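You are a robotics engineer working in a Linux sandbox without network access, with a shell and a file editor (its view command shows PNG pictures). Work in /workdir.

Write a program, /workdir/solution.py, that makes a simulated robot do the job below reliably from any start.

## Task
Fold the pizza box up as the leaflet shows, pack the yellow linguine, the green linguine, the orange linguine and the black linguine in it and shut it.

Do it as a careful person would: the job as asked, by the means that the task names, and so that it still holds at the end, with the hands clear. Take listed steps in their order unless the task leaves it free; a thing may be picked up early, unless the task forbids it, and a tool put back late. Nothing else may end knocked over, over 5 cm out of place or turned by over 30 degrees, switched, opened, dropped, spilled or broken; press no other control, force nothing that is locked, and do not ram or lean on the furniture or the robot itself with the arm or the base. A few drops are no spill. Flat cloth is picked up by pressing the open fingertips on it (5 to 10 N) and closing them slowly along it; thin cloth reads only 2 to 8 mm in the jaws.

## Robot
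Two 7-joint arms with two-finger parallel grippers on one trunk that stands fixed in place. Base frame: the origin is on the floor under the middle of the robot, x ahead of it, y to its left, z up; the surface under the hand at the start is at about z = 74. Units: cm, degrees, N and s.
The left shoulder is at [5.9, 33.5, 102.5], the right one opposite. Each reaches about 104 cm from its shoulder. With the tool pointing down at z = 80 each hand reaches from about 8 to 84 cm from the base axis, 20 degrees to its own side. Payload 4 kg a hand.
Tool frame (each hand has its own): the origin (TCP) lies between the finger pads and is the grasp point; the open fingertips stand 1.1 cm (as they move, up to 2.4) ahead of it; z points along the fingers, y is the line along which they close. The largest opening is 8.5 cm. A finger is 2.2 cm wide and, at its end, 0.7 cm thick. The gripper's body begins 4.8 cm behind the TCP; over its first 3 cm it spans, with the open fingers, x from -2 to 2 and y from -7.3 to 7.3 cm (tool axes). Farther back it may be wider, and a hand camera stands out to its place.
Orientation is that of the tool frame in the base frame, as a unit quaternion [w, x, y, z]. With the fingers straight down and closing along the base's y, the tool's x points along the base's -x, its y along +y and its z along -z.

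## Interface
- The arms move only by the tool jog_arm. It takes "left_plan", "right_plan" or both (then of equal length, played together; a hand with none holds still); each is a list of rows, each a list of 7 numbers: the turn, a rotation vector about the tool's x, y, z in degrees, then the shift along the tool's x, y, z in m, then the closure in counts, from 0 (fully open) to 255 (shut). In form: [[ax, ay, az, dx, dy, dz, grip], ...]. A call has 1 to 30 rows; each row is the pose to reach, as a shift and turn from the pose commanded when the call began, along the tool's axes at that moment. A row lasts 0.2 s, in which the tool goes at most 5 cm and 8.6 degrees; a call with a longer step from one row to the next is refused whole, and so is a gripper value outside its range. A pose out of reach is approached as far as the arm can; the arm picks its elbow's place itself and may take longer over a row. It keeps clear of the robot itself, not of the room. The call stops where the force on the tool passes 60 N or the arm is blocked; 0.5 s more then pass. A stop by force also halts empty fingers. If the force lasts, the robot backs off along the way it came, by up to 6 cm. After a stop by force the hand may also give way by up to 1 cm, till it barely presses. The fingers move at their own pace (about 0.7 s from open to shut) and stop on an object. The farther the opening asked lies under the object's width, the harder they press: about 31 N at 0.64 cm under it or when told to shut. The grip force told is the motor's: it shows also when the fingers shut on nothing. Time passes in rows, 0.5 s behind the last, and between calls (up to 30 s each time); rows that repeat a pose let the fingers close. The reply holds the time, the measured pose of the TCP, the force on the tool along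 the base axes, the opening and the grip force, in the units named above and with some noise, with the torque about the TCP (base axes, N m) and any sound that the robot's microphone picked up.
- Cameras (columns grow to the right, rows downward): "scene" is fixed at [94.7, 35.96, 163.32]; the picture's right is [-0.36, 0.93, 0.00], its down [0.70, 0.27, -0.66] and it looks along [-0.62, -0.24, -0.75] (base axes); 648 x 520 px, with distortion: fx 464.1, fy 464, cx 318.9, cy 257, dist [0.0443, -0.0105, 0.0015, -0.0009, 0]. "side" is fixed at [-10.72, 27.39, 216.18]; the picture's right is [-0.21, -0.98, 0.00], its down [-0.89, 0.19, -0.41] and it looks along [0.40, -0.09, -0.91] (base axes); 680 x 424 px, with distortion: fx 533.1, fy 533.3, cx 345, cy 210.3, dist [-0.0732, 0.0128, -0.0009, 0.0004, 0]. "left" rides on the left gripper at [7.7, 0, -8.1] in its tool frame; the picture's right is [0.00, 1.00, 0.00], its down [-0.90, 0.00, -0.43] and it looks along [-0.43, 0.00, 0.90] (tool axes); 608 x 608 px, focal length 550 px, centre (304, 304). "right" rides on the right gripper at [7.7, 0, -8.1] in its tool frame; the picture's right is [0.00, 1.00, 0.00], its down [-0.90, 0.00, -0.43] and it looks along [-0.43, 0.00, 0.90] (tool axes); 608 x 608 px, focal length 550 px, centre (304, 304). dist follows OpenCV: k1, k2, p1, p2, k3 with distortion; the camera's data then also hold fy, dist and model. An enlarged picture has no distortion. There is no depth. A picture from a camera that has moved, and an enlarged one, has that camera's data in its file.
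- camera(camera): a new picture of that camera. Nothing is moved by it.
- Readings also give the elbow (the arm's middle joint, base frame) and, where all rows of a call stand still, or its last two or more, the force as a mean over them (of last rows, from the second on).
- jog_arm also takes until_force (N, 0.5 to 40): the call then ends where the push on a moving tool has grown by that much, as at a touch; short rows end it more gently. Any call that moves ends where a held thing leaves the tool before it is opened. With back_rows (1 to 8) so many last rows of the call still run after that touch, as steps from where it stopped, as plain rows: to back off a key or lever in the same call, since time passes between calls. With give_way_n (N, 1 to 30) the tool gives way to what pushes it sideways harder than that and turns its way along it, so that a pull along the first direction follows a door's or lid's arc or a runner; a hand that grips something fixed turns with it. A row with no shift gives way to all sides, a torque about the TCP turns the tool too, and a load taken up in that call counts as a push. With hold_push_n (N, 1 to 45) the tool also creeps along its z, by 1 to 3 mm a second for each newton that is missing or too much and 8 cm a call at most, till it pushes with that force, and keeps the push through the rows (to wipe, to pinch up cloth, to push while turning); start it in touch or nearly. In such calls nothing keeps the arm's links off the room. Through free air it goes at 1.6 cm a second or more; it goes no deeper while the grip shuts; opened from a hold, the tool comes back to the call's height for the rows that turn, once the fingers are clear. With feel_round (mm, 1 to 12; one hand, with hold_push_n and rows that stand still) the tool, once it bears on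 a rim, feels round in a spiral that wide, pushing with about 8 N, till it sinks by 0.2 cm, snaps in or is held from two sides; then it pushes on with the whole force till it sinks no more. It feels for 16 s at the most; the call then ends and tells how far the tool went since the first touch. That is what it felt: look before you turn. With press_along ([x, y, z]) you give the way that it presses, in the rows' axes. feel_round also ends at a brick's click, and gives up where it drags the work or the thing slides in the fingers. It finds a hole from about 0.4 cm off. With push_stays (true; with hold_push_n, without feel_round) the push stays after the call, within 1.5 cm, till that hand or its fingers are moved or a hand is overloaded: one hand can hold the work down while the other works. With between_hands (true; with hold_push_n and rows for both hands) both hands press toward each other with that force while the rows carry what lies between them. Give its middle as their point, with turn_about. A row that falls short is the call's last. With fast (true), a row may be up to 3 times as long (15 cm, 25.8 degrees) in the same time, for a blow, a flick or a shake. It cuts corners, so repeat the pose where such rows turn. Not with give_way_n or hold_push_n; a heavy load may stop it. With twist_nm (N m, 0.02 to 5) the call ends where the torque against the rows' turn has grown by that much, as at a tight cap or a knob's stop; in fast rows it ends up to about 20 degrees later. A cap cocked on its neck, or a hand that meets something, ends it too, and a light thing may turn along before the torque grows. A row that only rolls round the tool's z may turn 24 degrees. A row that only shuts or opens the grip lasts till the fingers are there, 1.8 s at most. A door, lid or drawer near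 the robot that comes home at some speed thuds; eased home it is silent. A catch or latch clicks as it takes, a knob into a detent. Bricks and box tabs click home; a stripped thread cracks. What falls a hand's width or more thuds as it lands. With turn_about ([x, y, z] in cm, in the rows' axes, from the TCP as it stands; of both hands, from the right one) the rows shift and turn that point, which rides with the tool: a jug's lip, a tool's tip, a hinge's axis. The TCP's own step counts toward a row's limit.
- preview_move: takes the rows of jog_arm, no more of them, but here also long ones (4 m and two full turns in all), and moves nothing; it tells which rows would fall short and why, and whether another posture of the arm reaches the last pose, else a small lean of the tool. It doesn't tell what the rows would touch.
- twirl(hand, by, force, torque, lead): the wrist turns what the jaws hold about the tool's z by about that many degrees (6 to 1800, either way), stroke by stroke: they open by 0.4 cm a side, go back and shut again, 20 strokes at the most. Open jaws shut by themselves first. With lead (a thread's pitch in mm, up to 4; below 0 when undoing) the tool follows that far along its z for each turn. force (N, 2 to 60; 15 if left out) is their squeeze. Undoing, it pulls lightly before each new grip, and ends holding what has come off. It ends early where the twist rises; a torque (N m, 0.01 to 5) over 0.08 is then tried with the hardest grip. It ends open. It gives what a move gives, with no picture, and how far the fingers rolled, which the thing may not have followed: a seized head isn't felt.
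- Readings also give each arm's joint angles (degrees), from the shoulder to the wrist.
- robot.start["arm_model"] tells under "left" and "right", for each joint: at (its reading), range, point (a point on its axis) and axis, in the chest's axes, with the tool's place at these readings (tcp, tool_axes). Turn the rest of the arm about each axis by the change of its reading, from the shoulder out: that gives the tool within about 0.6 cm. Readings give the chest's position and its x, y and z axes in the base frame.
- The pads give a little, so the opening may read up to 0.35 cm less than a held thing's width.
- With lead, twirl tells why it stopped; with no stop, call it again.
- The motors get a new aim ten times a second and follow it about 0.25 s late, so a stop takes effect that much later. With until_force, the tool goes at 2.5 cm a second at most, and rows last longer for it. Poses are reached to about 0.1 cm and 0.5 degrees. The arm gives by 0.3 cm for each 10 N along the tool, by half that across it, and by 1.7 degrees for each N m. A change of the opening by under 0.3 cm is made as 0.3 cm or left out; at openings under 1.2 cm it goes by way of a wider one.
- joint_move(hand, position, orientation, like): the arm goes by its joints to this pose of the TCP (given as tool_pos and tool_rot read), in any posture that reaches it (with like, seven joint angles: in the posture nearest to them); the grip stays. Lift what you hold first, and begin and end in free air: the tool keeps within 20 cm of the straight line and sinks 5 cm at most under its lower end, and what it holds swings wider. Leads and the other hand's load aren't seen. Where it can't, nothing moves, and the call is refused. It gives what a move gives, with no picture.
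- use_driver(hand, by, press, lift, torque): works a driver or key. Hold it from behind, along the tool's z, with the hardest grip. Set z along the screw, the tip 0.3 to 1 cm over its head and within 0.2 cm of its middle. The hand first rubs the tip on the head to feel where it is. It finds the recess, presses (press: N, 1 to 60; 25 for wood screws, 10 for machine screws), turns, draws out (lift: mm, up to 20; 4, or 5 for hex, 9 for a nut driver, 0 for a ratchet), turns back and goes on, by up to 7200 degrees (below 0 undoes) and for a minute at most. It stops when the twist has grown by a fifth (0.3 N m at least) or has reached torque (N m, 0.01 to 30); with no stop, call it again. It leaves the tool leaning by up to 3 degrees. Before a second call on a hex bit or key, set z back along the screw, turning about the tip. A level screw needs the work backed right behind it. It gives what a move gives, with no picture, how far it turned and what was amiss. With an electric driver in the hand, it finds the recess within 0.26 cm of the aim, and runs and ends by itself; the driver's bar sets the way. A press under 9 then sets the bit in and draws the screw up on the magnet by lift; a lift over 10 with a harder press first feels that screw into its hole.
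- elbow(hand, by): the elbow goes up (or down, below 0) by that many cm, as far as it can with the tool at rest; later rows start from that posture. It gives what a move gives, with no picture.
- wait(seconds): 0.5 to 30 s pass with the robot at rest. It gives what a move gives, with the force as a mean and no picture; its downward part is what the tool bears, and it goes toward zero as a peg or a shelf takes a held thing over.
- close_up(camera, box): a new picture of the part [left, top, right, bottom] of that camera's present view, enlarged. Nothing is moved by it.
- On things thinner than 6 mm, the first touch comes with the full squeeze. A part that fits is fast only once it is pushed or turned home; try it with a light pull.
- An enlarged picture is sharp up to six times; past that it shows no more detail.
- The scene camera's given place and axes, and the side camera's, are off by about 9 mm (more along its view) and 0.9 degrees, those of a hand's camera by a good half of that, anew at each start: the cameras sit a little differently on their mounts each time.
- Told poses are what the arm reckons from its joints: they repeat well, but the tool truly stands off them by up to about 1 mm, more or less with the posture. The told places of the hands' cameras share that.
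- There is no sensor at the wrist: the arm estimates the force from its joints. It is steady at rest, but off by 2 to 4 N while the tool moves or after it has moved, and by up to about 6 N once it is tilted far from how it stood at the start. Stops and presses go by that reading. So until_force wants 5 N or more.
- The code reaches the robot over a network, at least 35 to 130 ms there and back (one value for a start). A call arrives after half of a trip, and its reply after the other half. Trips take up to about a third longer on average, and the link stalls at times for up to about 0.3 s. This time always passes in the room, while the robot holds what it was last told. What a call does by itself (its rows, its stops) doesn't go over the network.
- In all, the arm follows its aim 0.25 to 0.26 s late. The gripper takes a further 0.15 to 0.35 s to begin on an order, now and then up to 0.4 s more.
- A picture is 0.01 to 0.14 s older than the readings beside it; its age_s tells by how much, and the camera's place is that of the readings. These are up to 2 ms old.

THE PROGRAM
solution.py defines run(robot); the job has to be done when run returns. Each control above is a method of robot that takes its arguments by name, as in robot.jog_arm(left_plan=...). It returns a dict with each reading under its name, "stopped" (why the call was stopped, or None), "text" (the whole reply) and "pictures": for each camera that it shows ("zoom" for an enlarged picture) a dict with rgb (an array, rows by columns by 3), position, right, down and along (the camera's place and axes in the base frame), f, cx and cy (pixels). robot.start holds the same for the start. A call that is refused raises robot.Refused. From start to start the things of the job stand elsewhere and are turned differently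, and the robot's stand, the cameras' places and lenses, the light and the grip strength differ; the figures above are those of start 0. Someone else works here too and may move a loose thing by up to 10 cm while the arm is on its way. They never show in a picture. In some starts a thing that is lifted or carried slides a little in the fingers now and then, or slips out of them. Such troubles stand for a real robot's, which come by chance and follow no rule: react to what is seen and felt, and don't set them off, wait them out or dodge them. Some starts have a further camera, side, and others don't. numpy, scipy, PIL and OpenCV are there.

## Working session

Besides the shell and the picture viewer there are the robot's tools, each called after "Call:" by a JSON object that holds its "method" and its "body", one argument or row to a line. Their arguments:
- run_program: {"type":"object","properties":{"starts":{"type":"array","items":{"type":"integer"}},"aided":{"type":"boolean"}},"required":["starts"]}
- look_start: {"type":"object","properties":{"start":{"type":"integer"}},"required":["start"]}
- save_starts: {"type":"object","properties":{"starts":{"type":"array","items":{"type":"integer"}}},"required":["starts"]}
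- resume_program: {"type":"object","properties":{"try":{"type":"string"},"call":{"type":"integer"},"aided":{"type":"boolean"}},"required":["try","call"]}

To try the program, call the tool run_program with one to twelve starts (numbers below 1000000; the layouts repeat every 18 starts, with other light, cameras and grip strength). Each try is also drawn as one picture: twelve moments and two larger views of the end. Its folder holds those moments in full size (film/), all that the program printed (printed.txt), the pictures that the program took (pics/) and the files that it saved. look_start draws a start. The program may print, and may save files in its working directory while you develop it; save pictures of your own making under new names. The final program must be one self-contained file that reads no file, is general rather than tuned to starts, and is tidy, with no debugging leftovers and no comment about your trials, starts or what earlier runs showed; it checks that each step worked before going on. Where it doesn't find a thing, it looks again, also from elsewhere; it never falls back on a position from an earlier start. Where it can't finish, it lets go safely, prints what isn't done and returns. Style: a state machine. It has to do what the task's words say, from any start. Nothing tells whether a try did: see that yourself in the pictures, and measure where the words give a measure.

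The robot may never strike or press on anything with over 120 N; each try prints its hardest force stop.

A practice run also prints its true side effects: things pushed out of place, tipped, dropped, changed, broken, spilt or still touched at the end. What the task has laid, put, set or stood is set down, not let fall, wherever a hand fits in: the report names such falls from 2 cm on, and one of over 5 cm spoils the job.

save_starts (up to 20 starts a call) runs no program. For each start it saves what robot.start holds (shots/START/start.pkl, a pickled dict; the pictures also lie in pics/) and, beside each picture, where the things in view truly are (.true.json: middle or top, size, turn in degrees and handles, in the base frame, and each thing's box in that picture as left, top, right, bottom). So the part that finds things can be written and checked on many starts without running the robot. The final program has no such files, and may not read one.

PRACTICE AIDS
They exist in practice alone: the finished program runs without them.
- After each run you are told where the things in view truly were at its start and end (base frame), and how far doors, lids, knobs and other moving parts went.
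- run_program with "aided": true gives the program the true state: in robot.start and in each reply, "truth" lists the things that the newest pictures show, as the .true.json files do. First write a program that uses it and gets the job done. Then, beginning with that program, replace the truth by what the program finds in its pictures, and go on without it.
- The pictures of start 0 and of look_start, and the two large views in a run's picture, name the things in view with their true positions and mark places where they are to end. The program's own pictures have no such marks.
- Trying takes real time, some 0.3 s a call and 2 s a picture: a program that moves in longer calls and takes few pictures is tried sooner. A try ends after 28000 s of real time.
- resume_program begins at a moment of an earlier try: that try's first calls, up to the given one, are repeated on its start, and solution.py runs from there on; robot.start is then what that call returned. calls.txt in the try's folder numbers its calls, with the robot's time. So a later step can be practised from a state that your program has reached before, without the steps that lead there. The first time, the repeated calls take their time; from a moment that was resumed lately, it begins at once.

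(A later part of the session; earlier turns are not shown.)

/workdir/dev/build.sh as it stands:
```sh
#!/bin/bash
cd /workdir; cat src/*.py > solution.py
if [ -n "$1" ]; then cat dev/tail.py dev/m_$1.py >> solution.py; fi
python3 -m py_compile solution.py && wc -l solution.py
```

```bash
cd /workdir && sed -n 1,400p src/50_job.py
```

```text
# ---------------------------------------------------------------------------------------------- the job

TABLE = 74.0
BOARD = 1.0
SLOTS = np.array([(3.3, -3.3), (-3.3, -3.3), (3.3, 3.3), (-3.3, 3.3)])
NEST_GRIP, CARRY_HEIGHT = 4.8, 5.5
SIDES, WINGS = ('near side', 'far side'), ('near wing', 'far wing')
WIDE, NARROW = 6.5, 4.35
SPRING_BACK = 0.585
WING_UP = 82
TRIES = 5

LID_STATES = [{'back wall': wall, 'lid': lid} for wall, lid in ((90, 91), (85, 76), (78, 62), (54, 54), (45, 30), (40, 0))]

# The spots over which the hands look for the box, and those over which the left hand looks for a nest.
SURVEYS = ((((46, 14), (46, -28)), ((50, -4), (44, -48))), (((34, 6), (32, -34)), ((60, 4), (58, -34))))
NEST_SURVEY = ((46, 22), (46, 0), (32, 34), (62, 26), (46, 48), (32, -14), (60, -10), (44, -30))

# Where a hand looks from: the hand, its camera's place in the box frame, and its angle off the vertical.
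STATIONS = {
    'sides': ('right', (0, -17, 32), 18),
    'front': ('left', (0, 8, 32), 0),
    'lid': ('right', (0, -30, 30), 13),
    'tray': ('left', (0, 0, 36), -3),
}
# The views from which each hand learns how its camera sits: place, heading and angle off the vertical.
CALIBRATION = {
    'left': (((-5, 8, 32), -170, 10), ((0, 8, 26), -90, 12), ((6, 10, 22), 0, 20), ((0, 12, 32), -45, 0)),
    'right': (((0, -14, 30), 90, 18), ((7, -20, 24), 0, 20), ((-2, -22, 32), -45, 10), ((0, -26, 26), -100, 22)),
}
# How a hand holds the box down: the hand, the spot, its lean toward the front, the opening and the force.
HOLDS = {
    'floor': ('left', (0, 1.5), 45, OPEN, 38),
    'floor, near half': ('left', (-1.5, 1.5), 45, NARROW, 35),
    'floor, far half': ('left', (1.5, 1.5), 45, NARROW, 35),
    'floor, front half': ('left', (0, 2.5), 45, NARROW, 25),
    'floor, from behind': ('right', (0, -3), -28, OPEN, 40),
    'lid': ('left', (0, -18.5), 45, OPEN, 40),
    'lid, narrow': ('left', (0, -18.5), 45, NARROW, 40),
}


class Edge(NamedTuple):
    """How a flat panel is raised."""
    station: str
    spot: tuple        # on its crease
    depth: float       # from the crease to the cut edge
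    az: float          # the heading of the hand's camera
    push: float        # how far the pad is aimed past the cut edge
    top: float         # how high the pad then goes
    angle: float       # how far the panel is bent over
    crack_hold: str
    bend_hold: str


EDGES = {
    'near side': Edge('sides', (-8.15, -3.7), 4.25, -90, 2.0, 3.0, 140, 'floor', 'floor, far half'),
    'far side': Edge('sides', (8.15, -3.7), 4.25, -90, 2.0, 3.0, 140, 'floor', 'floor, near half'),
    'inner wall': Edge('front', (0, 13.6), 4.1, -180, 1.7, 3.3, 155, 'floor, from behind', 'floor, from behind'),
    'near wing': Edge('lid', (-7.7, -23.5), 3.5, -90, 2.0, 2.6, 146, 'lid', 'lid, narrow'),
    'far wing': Edge('lid', (7.7, -23.5), 3.5, -90, 2.0, 2.6, 151, 'lid', 'lid, narrow'),
    'flap': Edge('lid', (0, -29.15), 3.45, 0, 2.0, 2.6, 136, 'lid, narrow', 'lid, narrow'),
}
# Each ear's corner of the floor, and the camera's heading while it is folded.
EARS = {'near back ear': (-1, -1, -45), 'far back ear': (1, -1, 45), 'near front ear': (-1, 1, -135), 'far front ear': (1, 1, -45)}


def leans(*directions, sizes=(8, 16, 24, 32)):
    """No added lean, and then ever more of it toward each of the directions."""
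    return [vec(0, 0)] + [size * heading(az)[:2] for size in sizes for az in directions]


def rising(angle):
    """The direction, in the box frame, of a panel behind the floor that has been raised by this angle."""
    return vec(0, -np.cos(np.radians(angle)), np.sin(np.radians(angle)))


def any_angle(name):
    return [{name: angle} for angle in (0, 22, 42, 62, 80, 90, 100)]


def tips(box, point, az, lean=(0, 0), width=0.0):
    """The pose that has the fingers' ends over a point of the box frame, and their lowest corner at its height."""
    pose = vec(0, 0, 0, az + box.yaw, *(box.axes[:2, :2] @ lean), width)
    axes = tool_axes(pose)
    drop = 1.1 * abs(axes[2, 0]) + (0.75 + width / 2) * abs(axes[2, 1])
    return moved(pose, box.world(point) + Z * drop - axes[:, 2] * finger_length(width))


def pad(box, point, az, lean, width, toward):
    """The pose that has the inner lower edge of the finger on the side `toward` at a point of the box frame."""
    pose = vec(0, 0, 0, az + box.yaw, *(box.axes[:2, :2] @ lean), width)
    axes = tool_axes(pose)
    side = np.sign(axes[:, 1] @ box.axes @ toward)
    return moved(pose, box.world(point) + Z * 0.8 * abs(axes[2, 0]) - axes @ (0, side * width / 2, finger_length(width)))


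def front_pad(box, x, y, z, lean, width):
    return pad(box, (x, y, z), -180, (0, lean), width, Y)


def behind_lid(box, angle, gap=0.0):
    """The pose that has the shut fingers against the lid's outside, when the lid is raised by this angle."""
    lean = np.interp(angle, (14, 50, 90, 150), (68, 60, 50, 35))
    pose = vec(0, 0, 0, 90 + box.yaw, *(box.axes[:2, :2] @ (0, -lean)), 0)
    axes, normal = tool_axes(pose), rising(angle - 90)
    half = 1.1 * abs(axes[:, 0] @ box.axes @ normal)
    point = vec(0, -8.6, 0.15) + 4.3 * rising(min(angle, 90)) + 13 * rising(angle) + normal * (0.15 + half + gap)
    return moved(pose, box.world(point) - axes[:, 2] * finger_length(0))


def on_wing(box, name, lean, width):
    """The pose that has the jaws round a wing, close to the back wall, with the wrist leaning toward the flap."""
    R, t = (part[NAMES.index(name)] for part in box.frames())
    out, cos, sin = PANELS[name].out, np.cos(np.radians(lean)), np.sin(np.radians(lean))
    camera, fingers = R @ (-Y * cos - out * sin), R @ (Y * sin - out * cos)
    ends = R @ (PANELS[name].crease + out * 1.4 - Y * 19) + t
    return pose_of(ends - fingers * finger_length(0), np.column_stack([camera, np.cross(fingers, camera), fingers]), box.yaw - 90, width)


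def round_nest(base, az, lean, width):
    """The pose that has the jaws round a nest whose underside has its middle at `base`."""
    pose = vec(0, 0, 0, az, *(-lean * heading(az)[:2]), width)
    axes = tool_axes(pose)
    middle = base + Z * (0.5 + 1.1 * abs(axes[2, 0]) + 0.9 * abs(axes[2, 2]))
    return moved(pose, middle - axes[:, 2] * (finger_length(5.3) - 0.9))


def jaw_headings(nest, others, box):
    """The camera's headings, best first, at which the fingers round a nest keep clear of other nests and of the tray."""
    def room(az):
        fingers = [nest + side * 4.4 * heading(az + 90) for side in (1, -1)]
        return min([np.linalg.norm((finger - other)[:2]) - NEST_RADIUS for finger in fingers for other in others]
                   + [abs(np.abs(box.local(finger)[:2]).max() - 8.2) for finger in fingers] + [3.3])
    headings = sorted(range(-135, 46, 5), key=lambda az: 0.004 * abs(az + 45) - room(az))
    return [az for az in headings if room(az) > min(room(headings[0]) - 0.2, 2.5)]


class GiveUp(Exception):
    """The job cannot be finished."""


class Job:
    """The state machine. Each state does one step, looks at the outcome and names the state that comes next."""

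    def __init__(self, robot):
        self.arms = Arms(robot)
        self.mounts = {hand: np.zeros(6) for hand in HANDS}
        self.box = Box(45, -16, 0, TABLE)
        self.guesses = [{}]
        self.work_place = None
        self.calibrated = False
        self.station, self.looked_from = 'sides', None
        self.holds = {}
        self.bends = {name: edge.angle for name, edge in EDGES.items()}
        self.nests, self.in_tray = {}, {}
        self.way_back = []
        self.tries = Counter()

    def run(self):
        state = 'find'
        while state != 'done':
            try:
                state = getattr(self, state)()
            except Trouble as trouble:
                print(f'{state}: {trouble}')
                state = 'recover'
            except GiveUp as reason:
                print(f'giving up: {reason}')
                state = 'finish'

    def next_state(self):
        """The first of the leaflet's steps that the box, as last seen, still lacks."""
        folds = self.box.folds
        raised = [name for name in SIDES if folds[name] > UP]
        if not self.calibrated:
            return 'calibrate'
        if self.is_shut():
            return 'finish'
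        if raised and self.box.gap(self.work_place) > 3 and self.box.lid_angle < 60 and self.tries['sliding the box'] < TRIES:
            return 'place'
        if not self.box.latched:
            if len(raised) < 2:
                return 'side'
            if any(folds[name] < UP for name in EARS):
                return 'ear'
            return 'inner_wall' if folds['inner wall'] < UP else 'front_wall'
        if self.box.lid_angle < CRACKED and self.low_lid_edges():
            return 'lid_edge'
        if folds['back wall'] < 30 and not self.in_tray and self.tries['raising the back wall'] < 3:
            return 'back_wall'
        return 'pack' if self.unpacked() else 'shut'

    def is_shut(self):
        return self.box.lid_angle > 177

    def unpacked(self):
        """The colours that are not yet in the tray, or lie there in the way of the others or of the lid."""
        def lies_well(colour):
            x, y, z = np.abs(self.in_tray[colour])
            return z < 1 and (min(x, y) > 2.4 or len(self.in_tray) == len(COLOURS) or self.tries[f'packing the {colour} linguine'] > 2)
        return [colour for colour in COLOURS if colour not in self.in_tray or not lies_well(colour)]

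    def low_lid_edges(self):
        def least(name):
            return WING_UP if name in WINGS and self.tries['raising the ' + name] < 3 else 72
        return [name for name in (*WINGS, 'flap') if self.box.folds[name] < least(name)]

    def count_try(self, step, most=TRIES):
        self.tries[step] += 1
        if self.tries[step] > most:
            raise GiveUp(f'{step} failed {most} times')

    def note(self, *what):
        pass

    # -------------------------------------------------------------------------- looking

    def view(self, hand):
        picture = self.arms.call('camera', camera=hand)['pictures'][hand]
        return View(picture, hand, self.mounts[hand], self.arms.width(hand))

    def view_from(self, hand, place, az, pitch):
        """A view from a place in the room, or from as near to it as the arm reaches."""
        def poses(variant):
            return [self.arms.within_reach(hand, eye(place, az + variant[0], pitch + variant[1]))]
        self.go(hand, poses(self.arms.choose(hand, poses, ((0, 0), (0, -10), (25, 0), (25, -10), (-25, 0), (0, 10))))[0])
        self.arms.raise_elbow(hand)
        return self.view(hand)

    def look(self, station):
        """Find the box anew, and which of the guesses at its folds is right."""
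        hand, place, pitch = STATIONS[station]
        side = np.sign(self.box.local(self.arms.aim[hand][:3])[0]) or 1
        self.station, views = station, []
        for shifts in ((4 * side, 0, 0), (-4 * side, 0, 0)), ((-2 * side, 3, 6), (2 * side, -3, 6)):
            views += [self.view_from(hand, self.box.world(vec(*place) + shift), self.box.yaw - 90, pitch) for shift in shifts]
            if self.read_box(views):
                self.guesses, self.looked_from = [{}], station
                if station == 'tray':
                    self.read_tray(views[:2])
                return
        raise Trouble('the box is not where it was')

    def read_box(self, views):
        fit = best_fit(self.box, views, self.guesses)
        if fit.sound:
            self.box = fit.box
        return fit.sound

    def read_tray(self, views):
        """Measure the lid where it covers the tray, and else see which nests lie in it."""
        if self.box.lid_angle > 125:
            gape = lid_gape(self.box, views)
            self.box = self.box.folded({'lid': (140 if gape is None else 180 - gape) - self.box.folds['back wall']})
        elif self.box.lid_angle < 60:
            nests = locate_nests(views, self.box.z + CARD)
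            self.nests.update(nests)
            self.in_tray = {colour: at for colour, at in zip(nests, map(self.box.local, nests.values())) if np.abs(at[:2]).max() < 6.2}

    def expect(self, guesses, station=None):
        """Note what the step that begins may make of the box, and from where that is best seen."""
        self.guesses, self.station, self.looked_from = guesses, station or self.station, None

    def find_nest(self, colour):
        """Look at a nest from straight above, having searched the table for it if need be."""
        z, spots = self.box.z + BOARD, list(NEST_SURVEY)
        while colour in self.nests or spots:
            if colour in self.nests:
                above = vec(*self.nests.pop(colour)[:2], z + 28)
                self.nests.update(locate_nests([self.view_from('left', above + X * dx, -90, 0) for dx in (4, -4)], z))
                if colour in self.nests:
                    return self.nests[colour]
            else:
                self.nests.update(find_nests(self.view_from('left', vec(*spots.pop(0), z + 47), -90, 0), z))
        raise Trouble(f'the {colour} linguine is not to be seen')

    # -------------------------------------------------------------------------- moving about and holding the box down

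    def go(self, hand, pose):
        """Take a hand to a pose in free air, rising before it crosses and sinking after."""
        start = self.arms.aim[hand]
        rise = pose[2] - start[2]
        if np.linalg.norm(pose[:2] - start[:2]) < 3 or abs(rise) < 3:
            self.arms.travel(hand, [pose])
        else:
            self.arms.travel(hand, [moved(start, Z * 0.7 * rise) if rise > 0 else moved(pose, Z * -0.7 * rise), pose])

    def stand_back(self, hand):
        """Take a hand out of the other's way."""
        self.let_go(hand)
        spot = (0, 22, 22) if hand == 'left' else (0, -38, 22)
        self.go(hand, tips(self.box, spot, -90))
        self.arms.raise_elbow(hand)

    def hold(self, name):
        hand, spot, lean, width, force = HOLDS[name]
        other = other_hand(hand)
        if self.holds.get(hand) == name and np.linalg.norm(self.box.local(self.arms.pose(hand)[:3])[:2] - spot) < 3:
            return
        self.let_go(hand, 6)
        if other in self.holds or abs(self.box.local(self.arms.aim[other][:3])[1] - spot[1]) < 9:
            self.stand_back(other)

        def poses(swing):
            return [tips(self.box, (*spot, z), swing - 90, turn(Z * swing)[:2, :2] @ (0, lean), width) for z in (6, 1.3, CARD)]
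        over, near, down = poses(self.arms.choose(hand, poses, (0, 12, 24, -12, 36)))
        self.go(hand, over)
        self.arms.approach(hand, near)
        self.arms.feel(hand, down)
        self.arms.lean_on(hand, force)
        self.note('hold ' + name, hand)
        self.holds[hand], self.looked_from = name, None

    def let_go(self, hand, height=9):
        if self.holds.pop(hand, None):
            self.arms.lift(hand, height)

    def get_ready(self, hold, station):
        """Have the box held down, and seen by the hand that is to work on it."""
        for _ in range(3):
            self.hold(hold)
            if self.looked_from == station:
                return
            self.look(station)
        raise Trouble('the box does not stay under the hand')

    # -------------------------------------------------------------------------- finding and placing the box

    def find(self):
        """Survey the table with both hands' cameras, and from other places too if the box is not found."""
        views = []
        for survey in SURVEYS:
            for spots in survey:
                order = list(zip(HANDS, spots))
                if sum(self.arms.aim[hand][1] - spot[1] for hand, spot in order) > 0:
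                    order.reverse()
                views += [self.view_from(hand, vec(*spot, self.box.z + 48), -90, 5) for hand, spot in order]
            if self.read_table(views):
                break
        else:
            raise Trouble('the box is not to be seen')
        if self.calibrated:
            self.stand_back(other_hand(STATIONS[self.station][0]))
            self.look(self.station)
        return self.next_state()

    def read_table(self, views):
        chart = Chart((10, 90), (-80, 50), self.box.z)
        yaws = self.box.yaw + np.arange(-45, 46, 3) if self.calibrated else np.arange(-180, 180, 3)
        mounts = None if self.calibrated else dict(self.mounts)
        fit = max((fit_box(search_box(self.box.folded(guess), views, chart, yaws), views, mounts=mounts, windows=(24, 16, 10, 6, 3))
                   for guess in self.guesses), key=Fit.score)
        self.note(f'survey {fit.found}/{fit.expected} {fit.doubt:.3f}')
        if fit.share < 0.45:
            return False
        self.box = fit.box.folded(self.box.folds)
        self.mounts.update(mounts or {})
        self.work_place = self.work_place or plan_work_place(fit.box, clutter(fit.box, views, chart), chart)
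        return True

    def calibrate(self):
        """Learn how each hand's camera sits, from its views of the flat blank."""
        for hand in HANDS:
            self.stand_back(other_hand(hand))
            views = [self.view_from(hand, self.box.world(place), az + self.box.yaw, pitch) for place, az, pitch in CALIBRATION[hand]]
            mounts = {hand: self.mounts[hand]}
            fit = fit_box(self.box, views, mounts=mounts, windows=(48, 32, 20, 12, 8, 5, 3, 3))
            self.note(f'cal {np.round(mounts[hand], 2)} {fit.found}/{fit.expected} {fit.doubt:.3f}')
            if not fit.sound:
                raise Trouble(f'the views of the {hand} hand do not agree')
            self.box, self.mounts[hand] = fit.box, mounts[hand]
        self.calibrated = True
        return self.next_state()

    def place(self):
        """Take the box by a raised side and slide it to where both hands can work on it."""
        self.count_try('sliding the box')
        arms, start, goal = self.arms, self.box, self.work_place
        self.stand_back('left')
        self.let_go('right')
        change = vec(goal.x - start.x, goal.y - start.y, wrap(goal.yaw - start.yaw))

        def poses(variant):
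            name, lean = variant
            x = PANELS[name].out[0] * (8.15 + 2.8 / np.tan(np.radians(start.folds[name])))
            track = [tips(start.shifted(*(t * change)), (x, 0, 2), -90, lean) for t in np.linspace(0, 1, 7)]
            return [opened(moved(track[0], Z * 5), 2.5), opened(track[0], 2.5), *track, opened(moved(track[-1], Z * 6), 2.5)]
        variants = [(name, lean) for lean in leans(90, -90) for name in SIDES if start.folds[name] > UP]
        over, down, *track, up = poses(arms.choose('right', poses, variants))
        self.go('right', over)
        arms.approach('right', down)
        self.expect(self.guesses)
        arms.jaws('right', 0)
        if arms.width('right') > 0.12:
            arms.stroke('right', track, 0.8, 2, carrying=True)
            self.box = goal.folded(start.folds)
        self.note('slid', 'right')
```

```bash
cd /workdir && sed -n 400,800p src/50_job.py
```

```text
        self.note('slid', 'right')
        arms.jaws('right', 2.5)
        arms.stroke('right', [opened(moved(arms.aim['right'], Z * 6), 2.5)], 1.5)
        self.look('sides' if start.folds['back wall'] < CRACKED else 'tray')
        return self.next_state()

    # -------------------------------------------------------------------------- strokes

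    def edge_pose(self, name, reach, height, width, lean):
        edge, out = EDGES[name], PANELS[name].out
        return pad(self.box, vec(*edge.spot, height) + out * reach, edge.az, 6 * out[:2] + lean, width, out)

    @staticmethod
    def edge_leans(name):
        along = azimuth(PANELS[name].out) + 90
        return leans(along, along + 180)

    def crack_path(self, name, lean, table=0.0):
        edge = EDGES[name]
        arc = [(np.sqrt(edge.depth ** 2 - z ** 2) - edge.push, table + z) for z in np.linspace(0, edge.top, 13)]
        points = [(edge.depth + 0.9, 6), (edge.depth + 0.9, 0.9), (edge.depth + 0.9, 0), (edge.depth + 0.6, table),
                  *arc, (edge.depth + 1, edge.top), (edge.depth + 1, 7)]
        return [self.edge_pose(name, *point, WIDE, lean) for point in points]

    def crack(self, name):
        """Break a flat panel's crease: push a finger pad against its cut edge, and lift the edge by friction."""
        arms, hand = self.arms, STATIONS[EDGES[name].station][0]
        lean = arms.choose(hand, lambda lean: self.crack_path(name, lean), self.edge_leans(name))
        over, near, down, *_ = self.crack_path(name, lean)
        self.go(hand, over)
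        arms.approach(hand, near)
        table = arms.feel(hand, down)
        path = self.crack_path(name, lean, np.clip(table, -0.4, 0.3) - 0.08)[3:]
        self.expect(any_angle(name))
        arms.stroke(hand, path[:-2], 0.4)
        if arms.width(hand) > WIDE + 0.13:
            self.expect([{name: 22}])
        self.note(f'cracked {table:.2f} {np.round(lean)}', *HANDS)
        arms.stroke(hand, path[-2:], 1.5)

    def bend_path(self, name, lean):
        depth, angle = EDGES[name].depth, self.bends[name]

        def point(fold):
            cos, sin = np.cos(np.radians(fold)), np.sin(np.radians(fold))
            if fold < 90:
                return depth * cos + 0.15 * sin - 0.3, max(0.25, 0.15 + depth * sin - 0.95)
            return (depth - 0.95) * cos + 0.15 * sin - 0.3, 0.15 + (depth - 0.95) * sin
        points = [(depth + 0.6, 6), (depth + 0.6, 0.35), *map(point, np.linspace(12, angle, 22)),
                  *map(point, np.linspace(angle, 70, 8)), (depth * 0.34 + 0.8, 7)]
        return [self.edge_pose(name, *p, NARROW, lean) for p in points]

    def bend(self, name):
        """Fold a cracked panel far over and keep it there a while, so that its crease takes a set."""
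        arms, hand = self.arms, STATIONS[EDGES[name].station][0]
        path = self.bend_path(name, arms.choose(hand, lambda lean: self.bend_path(name, lean), self.edge_leans(name)))
        self.go(hand, path[0])
        arms.approach(hand, path[1])
        self.expect(any_angle(name))
        arms.stroke(hand, path[2:24])
        arms.wait(5)
        self.note('bent', hand)
        arms.stroke(hand, path[24:], 1.5)

    def raise_edge(self, name, bend):
        """Crack a panel's crease where that is still needed, and bend the panel over."""
        edge = EDGES[name]
        self.count_try('raising the ' + name)
        if self.box.folds[name] < CRACKED:
            self.get_ready(edge.crack_hold, edge.station)
        if self.box.folds[name] < CRACKED:
            self.crack(name)
            self.look(edge.station)
        if self.box.folds[name] >= CRACKED:
            self.get_ready(edge.bend_hold, edge.station)
            bend(name)
            self.look(edge.station)

    # -------------------------------------------------------------------------- the leaflet's steps

    def side(self):
        def effort(name):
            return self.arms.shortfall('right', self.crack_path(name, vec(0, 0)))
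        self.raise_edge(min((name for name in SIDES if self.box.folds[name] <= UP), key=effort), self.bend)
        return self.next_state()

    def ear(self):
        """Sweep an ear of a raised side inward with the shut fingers."""
        name = next(name for name in EARS if self.box.folds[name] < UP)
        self.count_try('folding the ' + name)
        sx, sy, az = EARS[name]
        hold, station = ('floor, from behind', 'front') if sy > 0 else ('floor, front half', 'sides')
        self.get_ready(hold, station)
        arms, hand, wall = self.arms, STATIONS[station][0], np.radians(80)
        up, inward, along = vec(sx * np.cos(wall), 0, np.sin(wall)), vec(-sx * np.sin(wall), 0, np.cos(wall)), vec(0, sy, 0)
        crease, axes = vec(sx * 8.15, sy * 8.33, 0.15) + up * 2.7, turn(Z * az)

        def pose(lean, fold, gap=0.0, rise=0.0):
            """At first the fingers lean outward and push low, or they would fold the side and not its ear."""
            cos, sin, late = np.cos(np.radians(fold)), np.sin(np.radians(fold)), np.clip((fold - 45) / 55, 0, 1)
            normal = along * sin - inward * cos
            half = 1.1 * abs(axes[:, 0] @ normal) + abs(axes[:, 1] @ normal)
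            point = crease + 3 * (along * cos + inward * sin) + normal * (0.15 + half + gap)
            return tips(self.box, (*point[:2], 1 + late + rise), az, lean + (sx * 8 * (1 - late), 0))

        def poses(lean):
            folds = [*np.linspace(0, 142, 20), *np.linspace(142, 75, 7)]
            return [pose(lean, 0, 1.2, 5.5), pose(lean, 0, 1), *(pose(lean, fold) for fold in folds), pose(lean, 75, 0.5), pose(lean, 75, 0.5, 6.5)]
        path = poses(arms.choose(hand, poses, leans(90 * sy, sizes=(8, 16, 24, 32, 38)) + leans(90 * sy + 45 * sx * sy, -90 * sy, 0)))
        self.go(hand, path[0])
        arms.approach(hand, path[1])
        self.expect(any_angle(name))
        arms.stroke(hand, path[2:22], 1.2)
        arms.wait(5)
        self.note('ear', hand)
        arms.stroke(hand, path[22:], 2)
        self.look(station)
        return self.next_state()

    def inner_wall(self):
        """Crease the inner wall while the front wall still lies on the table."""
        def fold_over(name):
            over = [(19, 6, 20), (19, 0.6, 20), (17.5, 0.6, 20), (16.3, 1.6, 20), (15, 2.4, 20), (13.5, 2.8, 20), (12.3, 2.7, 15),
                    (11.5, 2.3, 10), (11, 1.7, 5), (10.8, 1.2, 0), (10.8, 0.8, 0), (11, 1.7, 5), (12, 3, 15), (14, 4, 20), (16, 7, 20)]
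            path = [front_pad(self.box, 0, *p, 0) for p in over]
            self.go('left', path[0])
            self.arms.approach('left', path[1])
            self.expect(any_angle(name))
            self.arms.stroke('left', path[2:-4], 0.7)
            self.arms.wait(5)
            self.note('inner', 'left')
            self.arms.stroke('left', path[-4:])
        self.raise_edge('inner wall', fold_over)
        return self.next_state()

    def front_wall(self):
        """Raise the front wall, roll the inner wall down over the ears, and press its tabs into the slots."""
        self.count_try('latching the front wall')
        self.get_ready('floor, from behind', 'front')
        arms, x = self.arms, -3.5
        if self.box.folds['front wall'] < 30:
            lift = [(15.2, 7, 10), (15.2, 0.8, 10), (15.2, 0.15, 10), (12.9, 0.15, 10), (12.8, 1, 10), (12.5, 2, 10), (11.9, 3, 12), (11.4, 3, 18)]
        else:
            lift = [(13.8, 7, 28), (13.8, 1.8, 28), (12, 2.2, 28)]
        path = [front_pad(self.box, x, *p, WIDE) for p in (*lift, (10, 3.6, 28), (8.8, 4, 35))]
        self.go('left', path[0])
        arms.approach('left', path[1])
        self.expect([LATCHED] + [{'front wall': angle, 'wall top': top, 'inner wall': 86} for angle in (0, 20, 40, 56) for top in (0, 30)], 'front')
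        clicks = arms.clicks
        try:
            arms.stroke('left', path[2:], 0.5)
            self.note('raised', 'left')
            arms.stroke('left', [front_pad(self.box, x, 8.8, 4, 35, 3.7)] * 4)
            for y, z, lean in ((5.6, 4.6, 25), (5.7, 3.6, 18), (6, 2.8, 10), (6.5, 2.2, 5), (7.1, 1.6, 0), (7.7, 1.1, 0), (8.3, 0.9, 0)):
                width = (8.85 - y) / np.cos(np.radians(lean))
                arms.stroke('left', [front_pad(self.box, x, 8.85, z - width * np.sin(np.radians(lean)), lean, width)] * 3, 0.5)
            self.note('rolled', 'left')
            if 0.7 < arms.width('left') < 2.5:
                self.press_tabs_home(x)
        finally:
            arms.stroke('left', [front_pad(self.box, x, 9.2, 1.5, 0, width) for width in (2, 3, 4, 5, 6, 7)])
            arms.lift('left', 10)
        if arms.clicks >= clicks + 2:
            self.expect([LATCHED])
        self.look('front')
        return self.next_state()

    def press_tabs_home(self, x):
        """While the left hand keeps the rolled wall together, the right presses on its top."""
        arms = self.arms
        arms.jaws('left', 1.3)
        arms.stroke('left', [front_pad(self.box, x, 8.85, 1.5, 0, 1.3)] * 2, 0.5)
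        self.let_go('right')
        arms.jaws('left', 0.7, 6)
        self.note('pinched', 'left')
        self.box = self.box.shifted(*(self.box.axes[:2, 1] * (self.box.local(arms.pose('left')[:3])[1] - 8.3)))

        def poses(lean):
            return [tips(self.box, point, -90, lean) for point in ((5.3, -4, 9), (5.3, 8.25, 8), (5.3, 8.25, 6), (5.3, 8.25, 4.4))]
        behind, over, near, down = poses(arms.choose('right', poses, ((22, -8), (18, -16), (12, -24))))
        arms.travel('right', [behind, over, near])
        clicks = arms.clicks
        arms.feel('right', down)
        arms.lean_on('right', 42)
        self.note('pressed', 'left', 'right')
        for squeeze in (0.7, 0.3, 0.6, 0.0):
            arms.jaws('left', squeeze, 6)
            self.note(f'jaw {squeeze}', 'left', 'right')
            arms.jaws('left', 1.3, 8)
            self.note(f'jaw eased', 'left', 'right')
            if arms.clicks >= clicks + 2:
                break
        arms.lift('right', 4)
        arms.travel('right', [behind])
        self.stand_back('right')

    def lid_edge(self):
        """Raise a wing or the flap. A wing has to end just short of upright, to slip into the tray and stay there."""
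        name = self.low_lid_edges()[0]
        if self.box.folds[name] > UP:
            self.bends[name] = min(self.bends[name] + (WING_UP - self.box.folds[name]) / SPRING_BACK, 162)
        self.raise_edge(name, self.bend)
        return self.next_state()

    def get_behind_lid(self, angle):
        via = [tips(self.box, (0, -35, 20), 45, (0, -10)), tips(self.box, (0, -35, 14), 90, (0, -40))]
        start = behind_lid(self.box, angle, 0.3)
        self.go('right', via[0])
        self.arms.travel('right', [via[1], backed(start, 7)])
        self.arms.stroke('right', [start], 2)

    def leave_lid(self):
        self.arms.settle('right')
        self.arms.travel('right', [backed(self.arms.aim['right'], 6), tips(self.box, (0, -35, 20), 90, (0, -30))])

    def lift_lid(self):
        """Break the back wall's crease, and not the lid's, by swinging the lid up by a wing."""
        arms, box = self.arms, self.box

        def poses(variant):
            grasp = on_wing(box, *variant, 3)
            return [backed(grasp, 7), grasp, *(on_wing(box.folded({'back wall': angle, 'lid': 0}), *variant, 0)
                                               for angle in (10, 20, 30, 40, 50, 60, 50, 40, 26) if angle > box.lid_angle)]
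        over, grasp, *arc = poses(arms.choose('right', poses, [(name, lean) for lean in (30, 22, 38) for name in WINGS]))
        self.go('right', over)
        arms.approach('right', grasp)
        arms.jaws('right', 0)
        self.note('wing pinched', 'right')
        if arms.width('right') < 0.12:
            raise Trouble('the jaws missed the wing')
        arms.stroke('right', arc[:-3], 1.5, carrying=True)
        arms.wait(4)
        self.note('lifted', 'right', 'left')
        arms.stroke('right', arc[-3:], 1.5)
        arms.jaws('right', 3, 3)
        arms.stroke('right', [backed(arms.aim['right'], 9)], 2)

    def back_wall(self):
        """Lift the lid off the table, then push the back wall upright from behind."""
        self.count_try('raising the back wall')
        arms = self.arms
        self.get_ready('floor, front half', 'lid')
        self.expect([{'back wall': wall, 'lid': lid} for wall, lid in ((0, 0), (12, 0), (22, 0), (32, 0), (42, 0), (7, 44))], 'tray')
        if self.box.lid_angle < 15:
            self.lift_lid()
        self.get_behind_lid(14)
        self.note('behind', 'right')
        arms.stroke('right', [behind_lid(self.box, angle) for angle in (25, 40, 50, 60, 70, 80, 90, 98)], 1.5)
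        arms.wait(5)
        arms.stroke('right', [behind_lid(self.box, angle) for angle in (90, 75, 60, 45, 28)], 2.5, 6)
        self.leave_lid()
        self.let_go('left', 12)
        self.look('tray')
        return self.next_state()

    def pack(self):
        """Take the next nest and set it down in a free corner of the tray."""
        arms, colour = self.arms, self.unpacked()[0]
        self.count_try(f'packing the {colour} linguine', 8)
        nest = self.find_nest(colour)
        others = [base for name, base in self.nests.items() if name != colour]
        taken = [at[:2] for name, at in self.in_tray.items() if name != colour]
        slot = max(SLOTS, key=lambda slot: min([np.linalg.norm(slot - at) for at in taken] + [5.5]))
        goal, put = self.box.world((*slot, CARD + 0.1)), self.box.yaw - 45
        height = max(self.box.z + CARRY_HEIGHT, nest[2] + 1)

        def poses(variant):
            pick, lean = variant

            def at(point, z, az, width):
                return round_nest(vec(*point[:2], z), az, lean, width)
            return [at(nest, nest[2] + 5, pick, 7.6), at(nest, nest[2], pick, 7.6), at(nest, height, pick, NEST_GRIP),
                    at(goal, height, put, NEST_GRIP), at(goal, goal[2], put, NEST_GRIP), at(goal, goal[2] + 9, put, 6.3)]
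        variants = [(az, lean) for lean in (0, 10, -7, 20, -14, 30, 38) for az in jaw_headings(nest, others, self.box)[::2]]
        over, down, up, across, low, away = poses(arms.choose('left', poses, variants))
        self.go('left', over)
        seen = find_nests(self.view('left'), nest[2])
        self.note(f'{colour} {np.round(nest, 1)} {np.round(seen.get(colour, nest * 0) - nest, 1)}')
        if colour not in seen or np.linalg.norm(seen[colour] - nest) > 1.5:
            self.nests.update(seen)
            return 'pack'
        arms.approach('left', down)
        arms.jaws('left', NEST_GRIP)
        self.note('gripped', 'left')
        if not NEST_GRIP + 0.12 < arms.width('left') < 6:
            arms.jaws('left', 7.6)
            raise Trouble(f'the jaws missed the {colour} linguine')
        self.way_back = [up, opened(down, NEST_GRIP)]
        arms.stroke('left', [up, across], 2.5, 8, carrying=True)
        if arms.stroke('left', [low], 0.4, until_force=6, carrying=True) and arms.aim['left'][2] > low[2] + 2.2:
            raise Trouble(f'something is in the way of the {colour} linguine')
        self.note('low', 'left')
        self.way_back = []
        arms.jaws('left', 6.3, 3)
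        arms.travel('left', [away])
        self.look('tray')
        return self.next_state()

    def shut(self):
        """Push the lid over, tuck its flap in behind the front wall, and press it home."""
        self.count_try('shutting the lid')
        arms, box = self.arms, self.box

        def push_lid(*angles, stride):
            if arms.stroke('right', [behind_lid(box, angle) for angle in angles], stride, until_force=16):
                raise Trouble('the lid jams')
        self.go('left', tips(box, (0, 7.7, 8), -90, (0, 45)))
        arms.approach('left', tips(box, (0, 7.7, 5.8), -90, (0, 45)))
        arms.feel('left', tips(box, (0, 7.7, 4.6), -90, (0, 45)))
        arms.lean_on('left', 12)
        self.get_behind_lid(min(box.folds['back wall'], 50) - 12)
        self.expect(LID_STATES, 'tray')
        push_lid(*range(40, 140, 10), 142, stride=0.5)
        self.note('142', 'right')
        arms.settle('left')
        arms.stroke('left', [moved(arms.aim['left'], Z * 0.8)], 0.5)
        arms.settle('left')
        arms.travel('left', [tips(box, (0, 11.5, 5.3), -90, (0, 60))])
        push_lid(150, 158, 166, stride=0.4)
        self.note('166', 'right')
        arms.stroke('left', [tips(box, (0, y, 5), -90, (0, 60)) for y in (9.2, 7.8)], 0.3)
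        self.note('tucked', 'left')
        push_lid(171, stride=0.3)
        self.note('171', 'right')
        arms.travel('left', [tips(box, (0, 11, 5.3), -90, (0, 60)), tips(box, (0, 15, 10), -90, (0, 50))])
        push_lid(177, 183, stride=0.3)
        arms.wait(6)
        self.note('183', 'right')
        arms.stroke('right', [behind_lid(box, 172)], 0.3)
        self.leave_lid()
        arms.wait(10)
        self.look('tray')
        return self.next_state()

    # -------------------------------------------------------------------------- getting clear

    def put_back(self):
        """Set a nest that is still in the jaws down where it was taken."""
        arms, way, self.way_back = self.arms, self.way_back, []
        if way and arms.width('left') > NEST_GRIP + 0.12:
            arms.stroke('left', [moved(arms.aim['left'], Z * max(way[0][2] - arms.aim['left'][2], 0)), way[0]], 2.5, 8)
            arms.stroke('left', way[1:], 0.4, until_force=6)
            arms.jaws('left', 7.6)

    def clear_hands(self):
        """Let go of everything, and draw each hand out the way its fingers point."""
        arms = self.arms
        self.put_back()
        for hand in sorted(HANDS, key=self.holds.__contains__):
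            self.let_go(hand)
            arms.settle(hand)
            if 0.12 < arms.width(hand) < 3:
                arms.jaws(hand, arms.width(hand) + 2.5)
            if arms.aim[hand][2] < self.box.z + 22:
                arms.stroke(hand, [arms.within_reach(hand, backed(arms.aim[hand], 7))], 1.5)
                arms.travel(hand, [moved(arms.aim[hand], Z * max(self.box.z + 26 - arms.aim[hand][2], 0))])

    def recover(self):
        self.count_try('starting over after a mishap', 15)
        self.clear_hands()
        return 'find'

    def finish(self):
        """Take the hands clear, and tell what is left undone."""
        try:
            self.clear_hands()
        except Trouble as trouble:
            print(f'the hands may not be clear: {trouble}')
        undone = [f'the {colour} linguine is not packed' for colour in self.unpacked()]
        if not self.box.latched or self.box.folds['back wall'] < 30:
            undone.insert(0, 'the box is not folded up')
        if not self.is_shut():
            undone.append('the box is not shut')
        print('; '.join(undone) or 'the box is folded up, packed and shut')
        return 'done'


def run(robot):
    Job(robot).run()
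```

```bash
cd /workdir && dev/build.sh real && ls runs | tail -3 && nproc && df -h /workdir | tail -1
```

```text
1662 solution.py
058_start47
058_start48
058_start49
2
/dev/vda        252G  4.8G   77G   6% /
```

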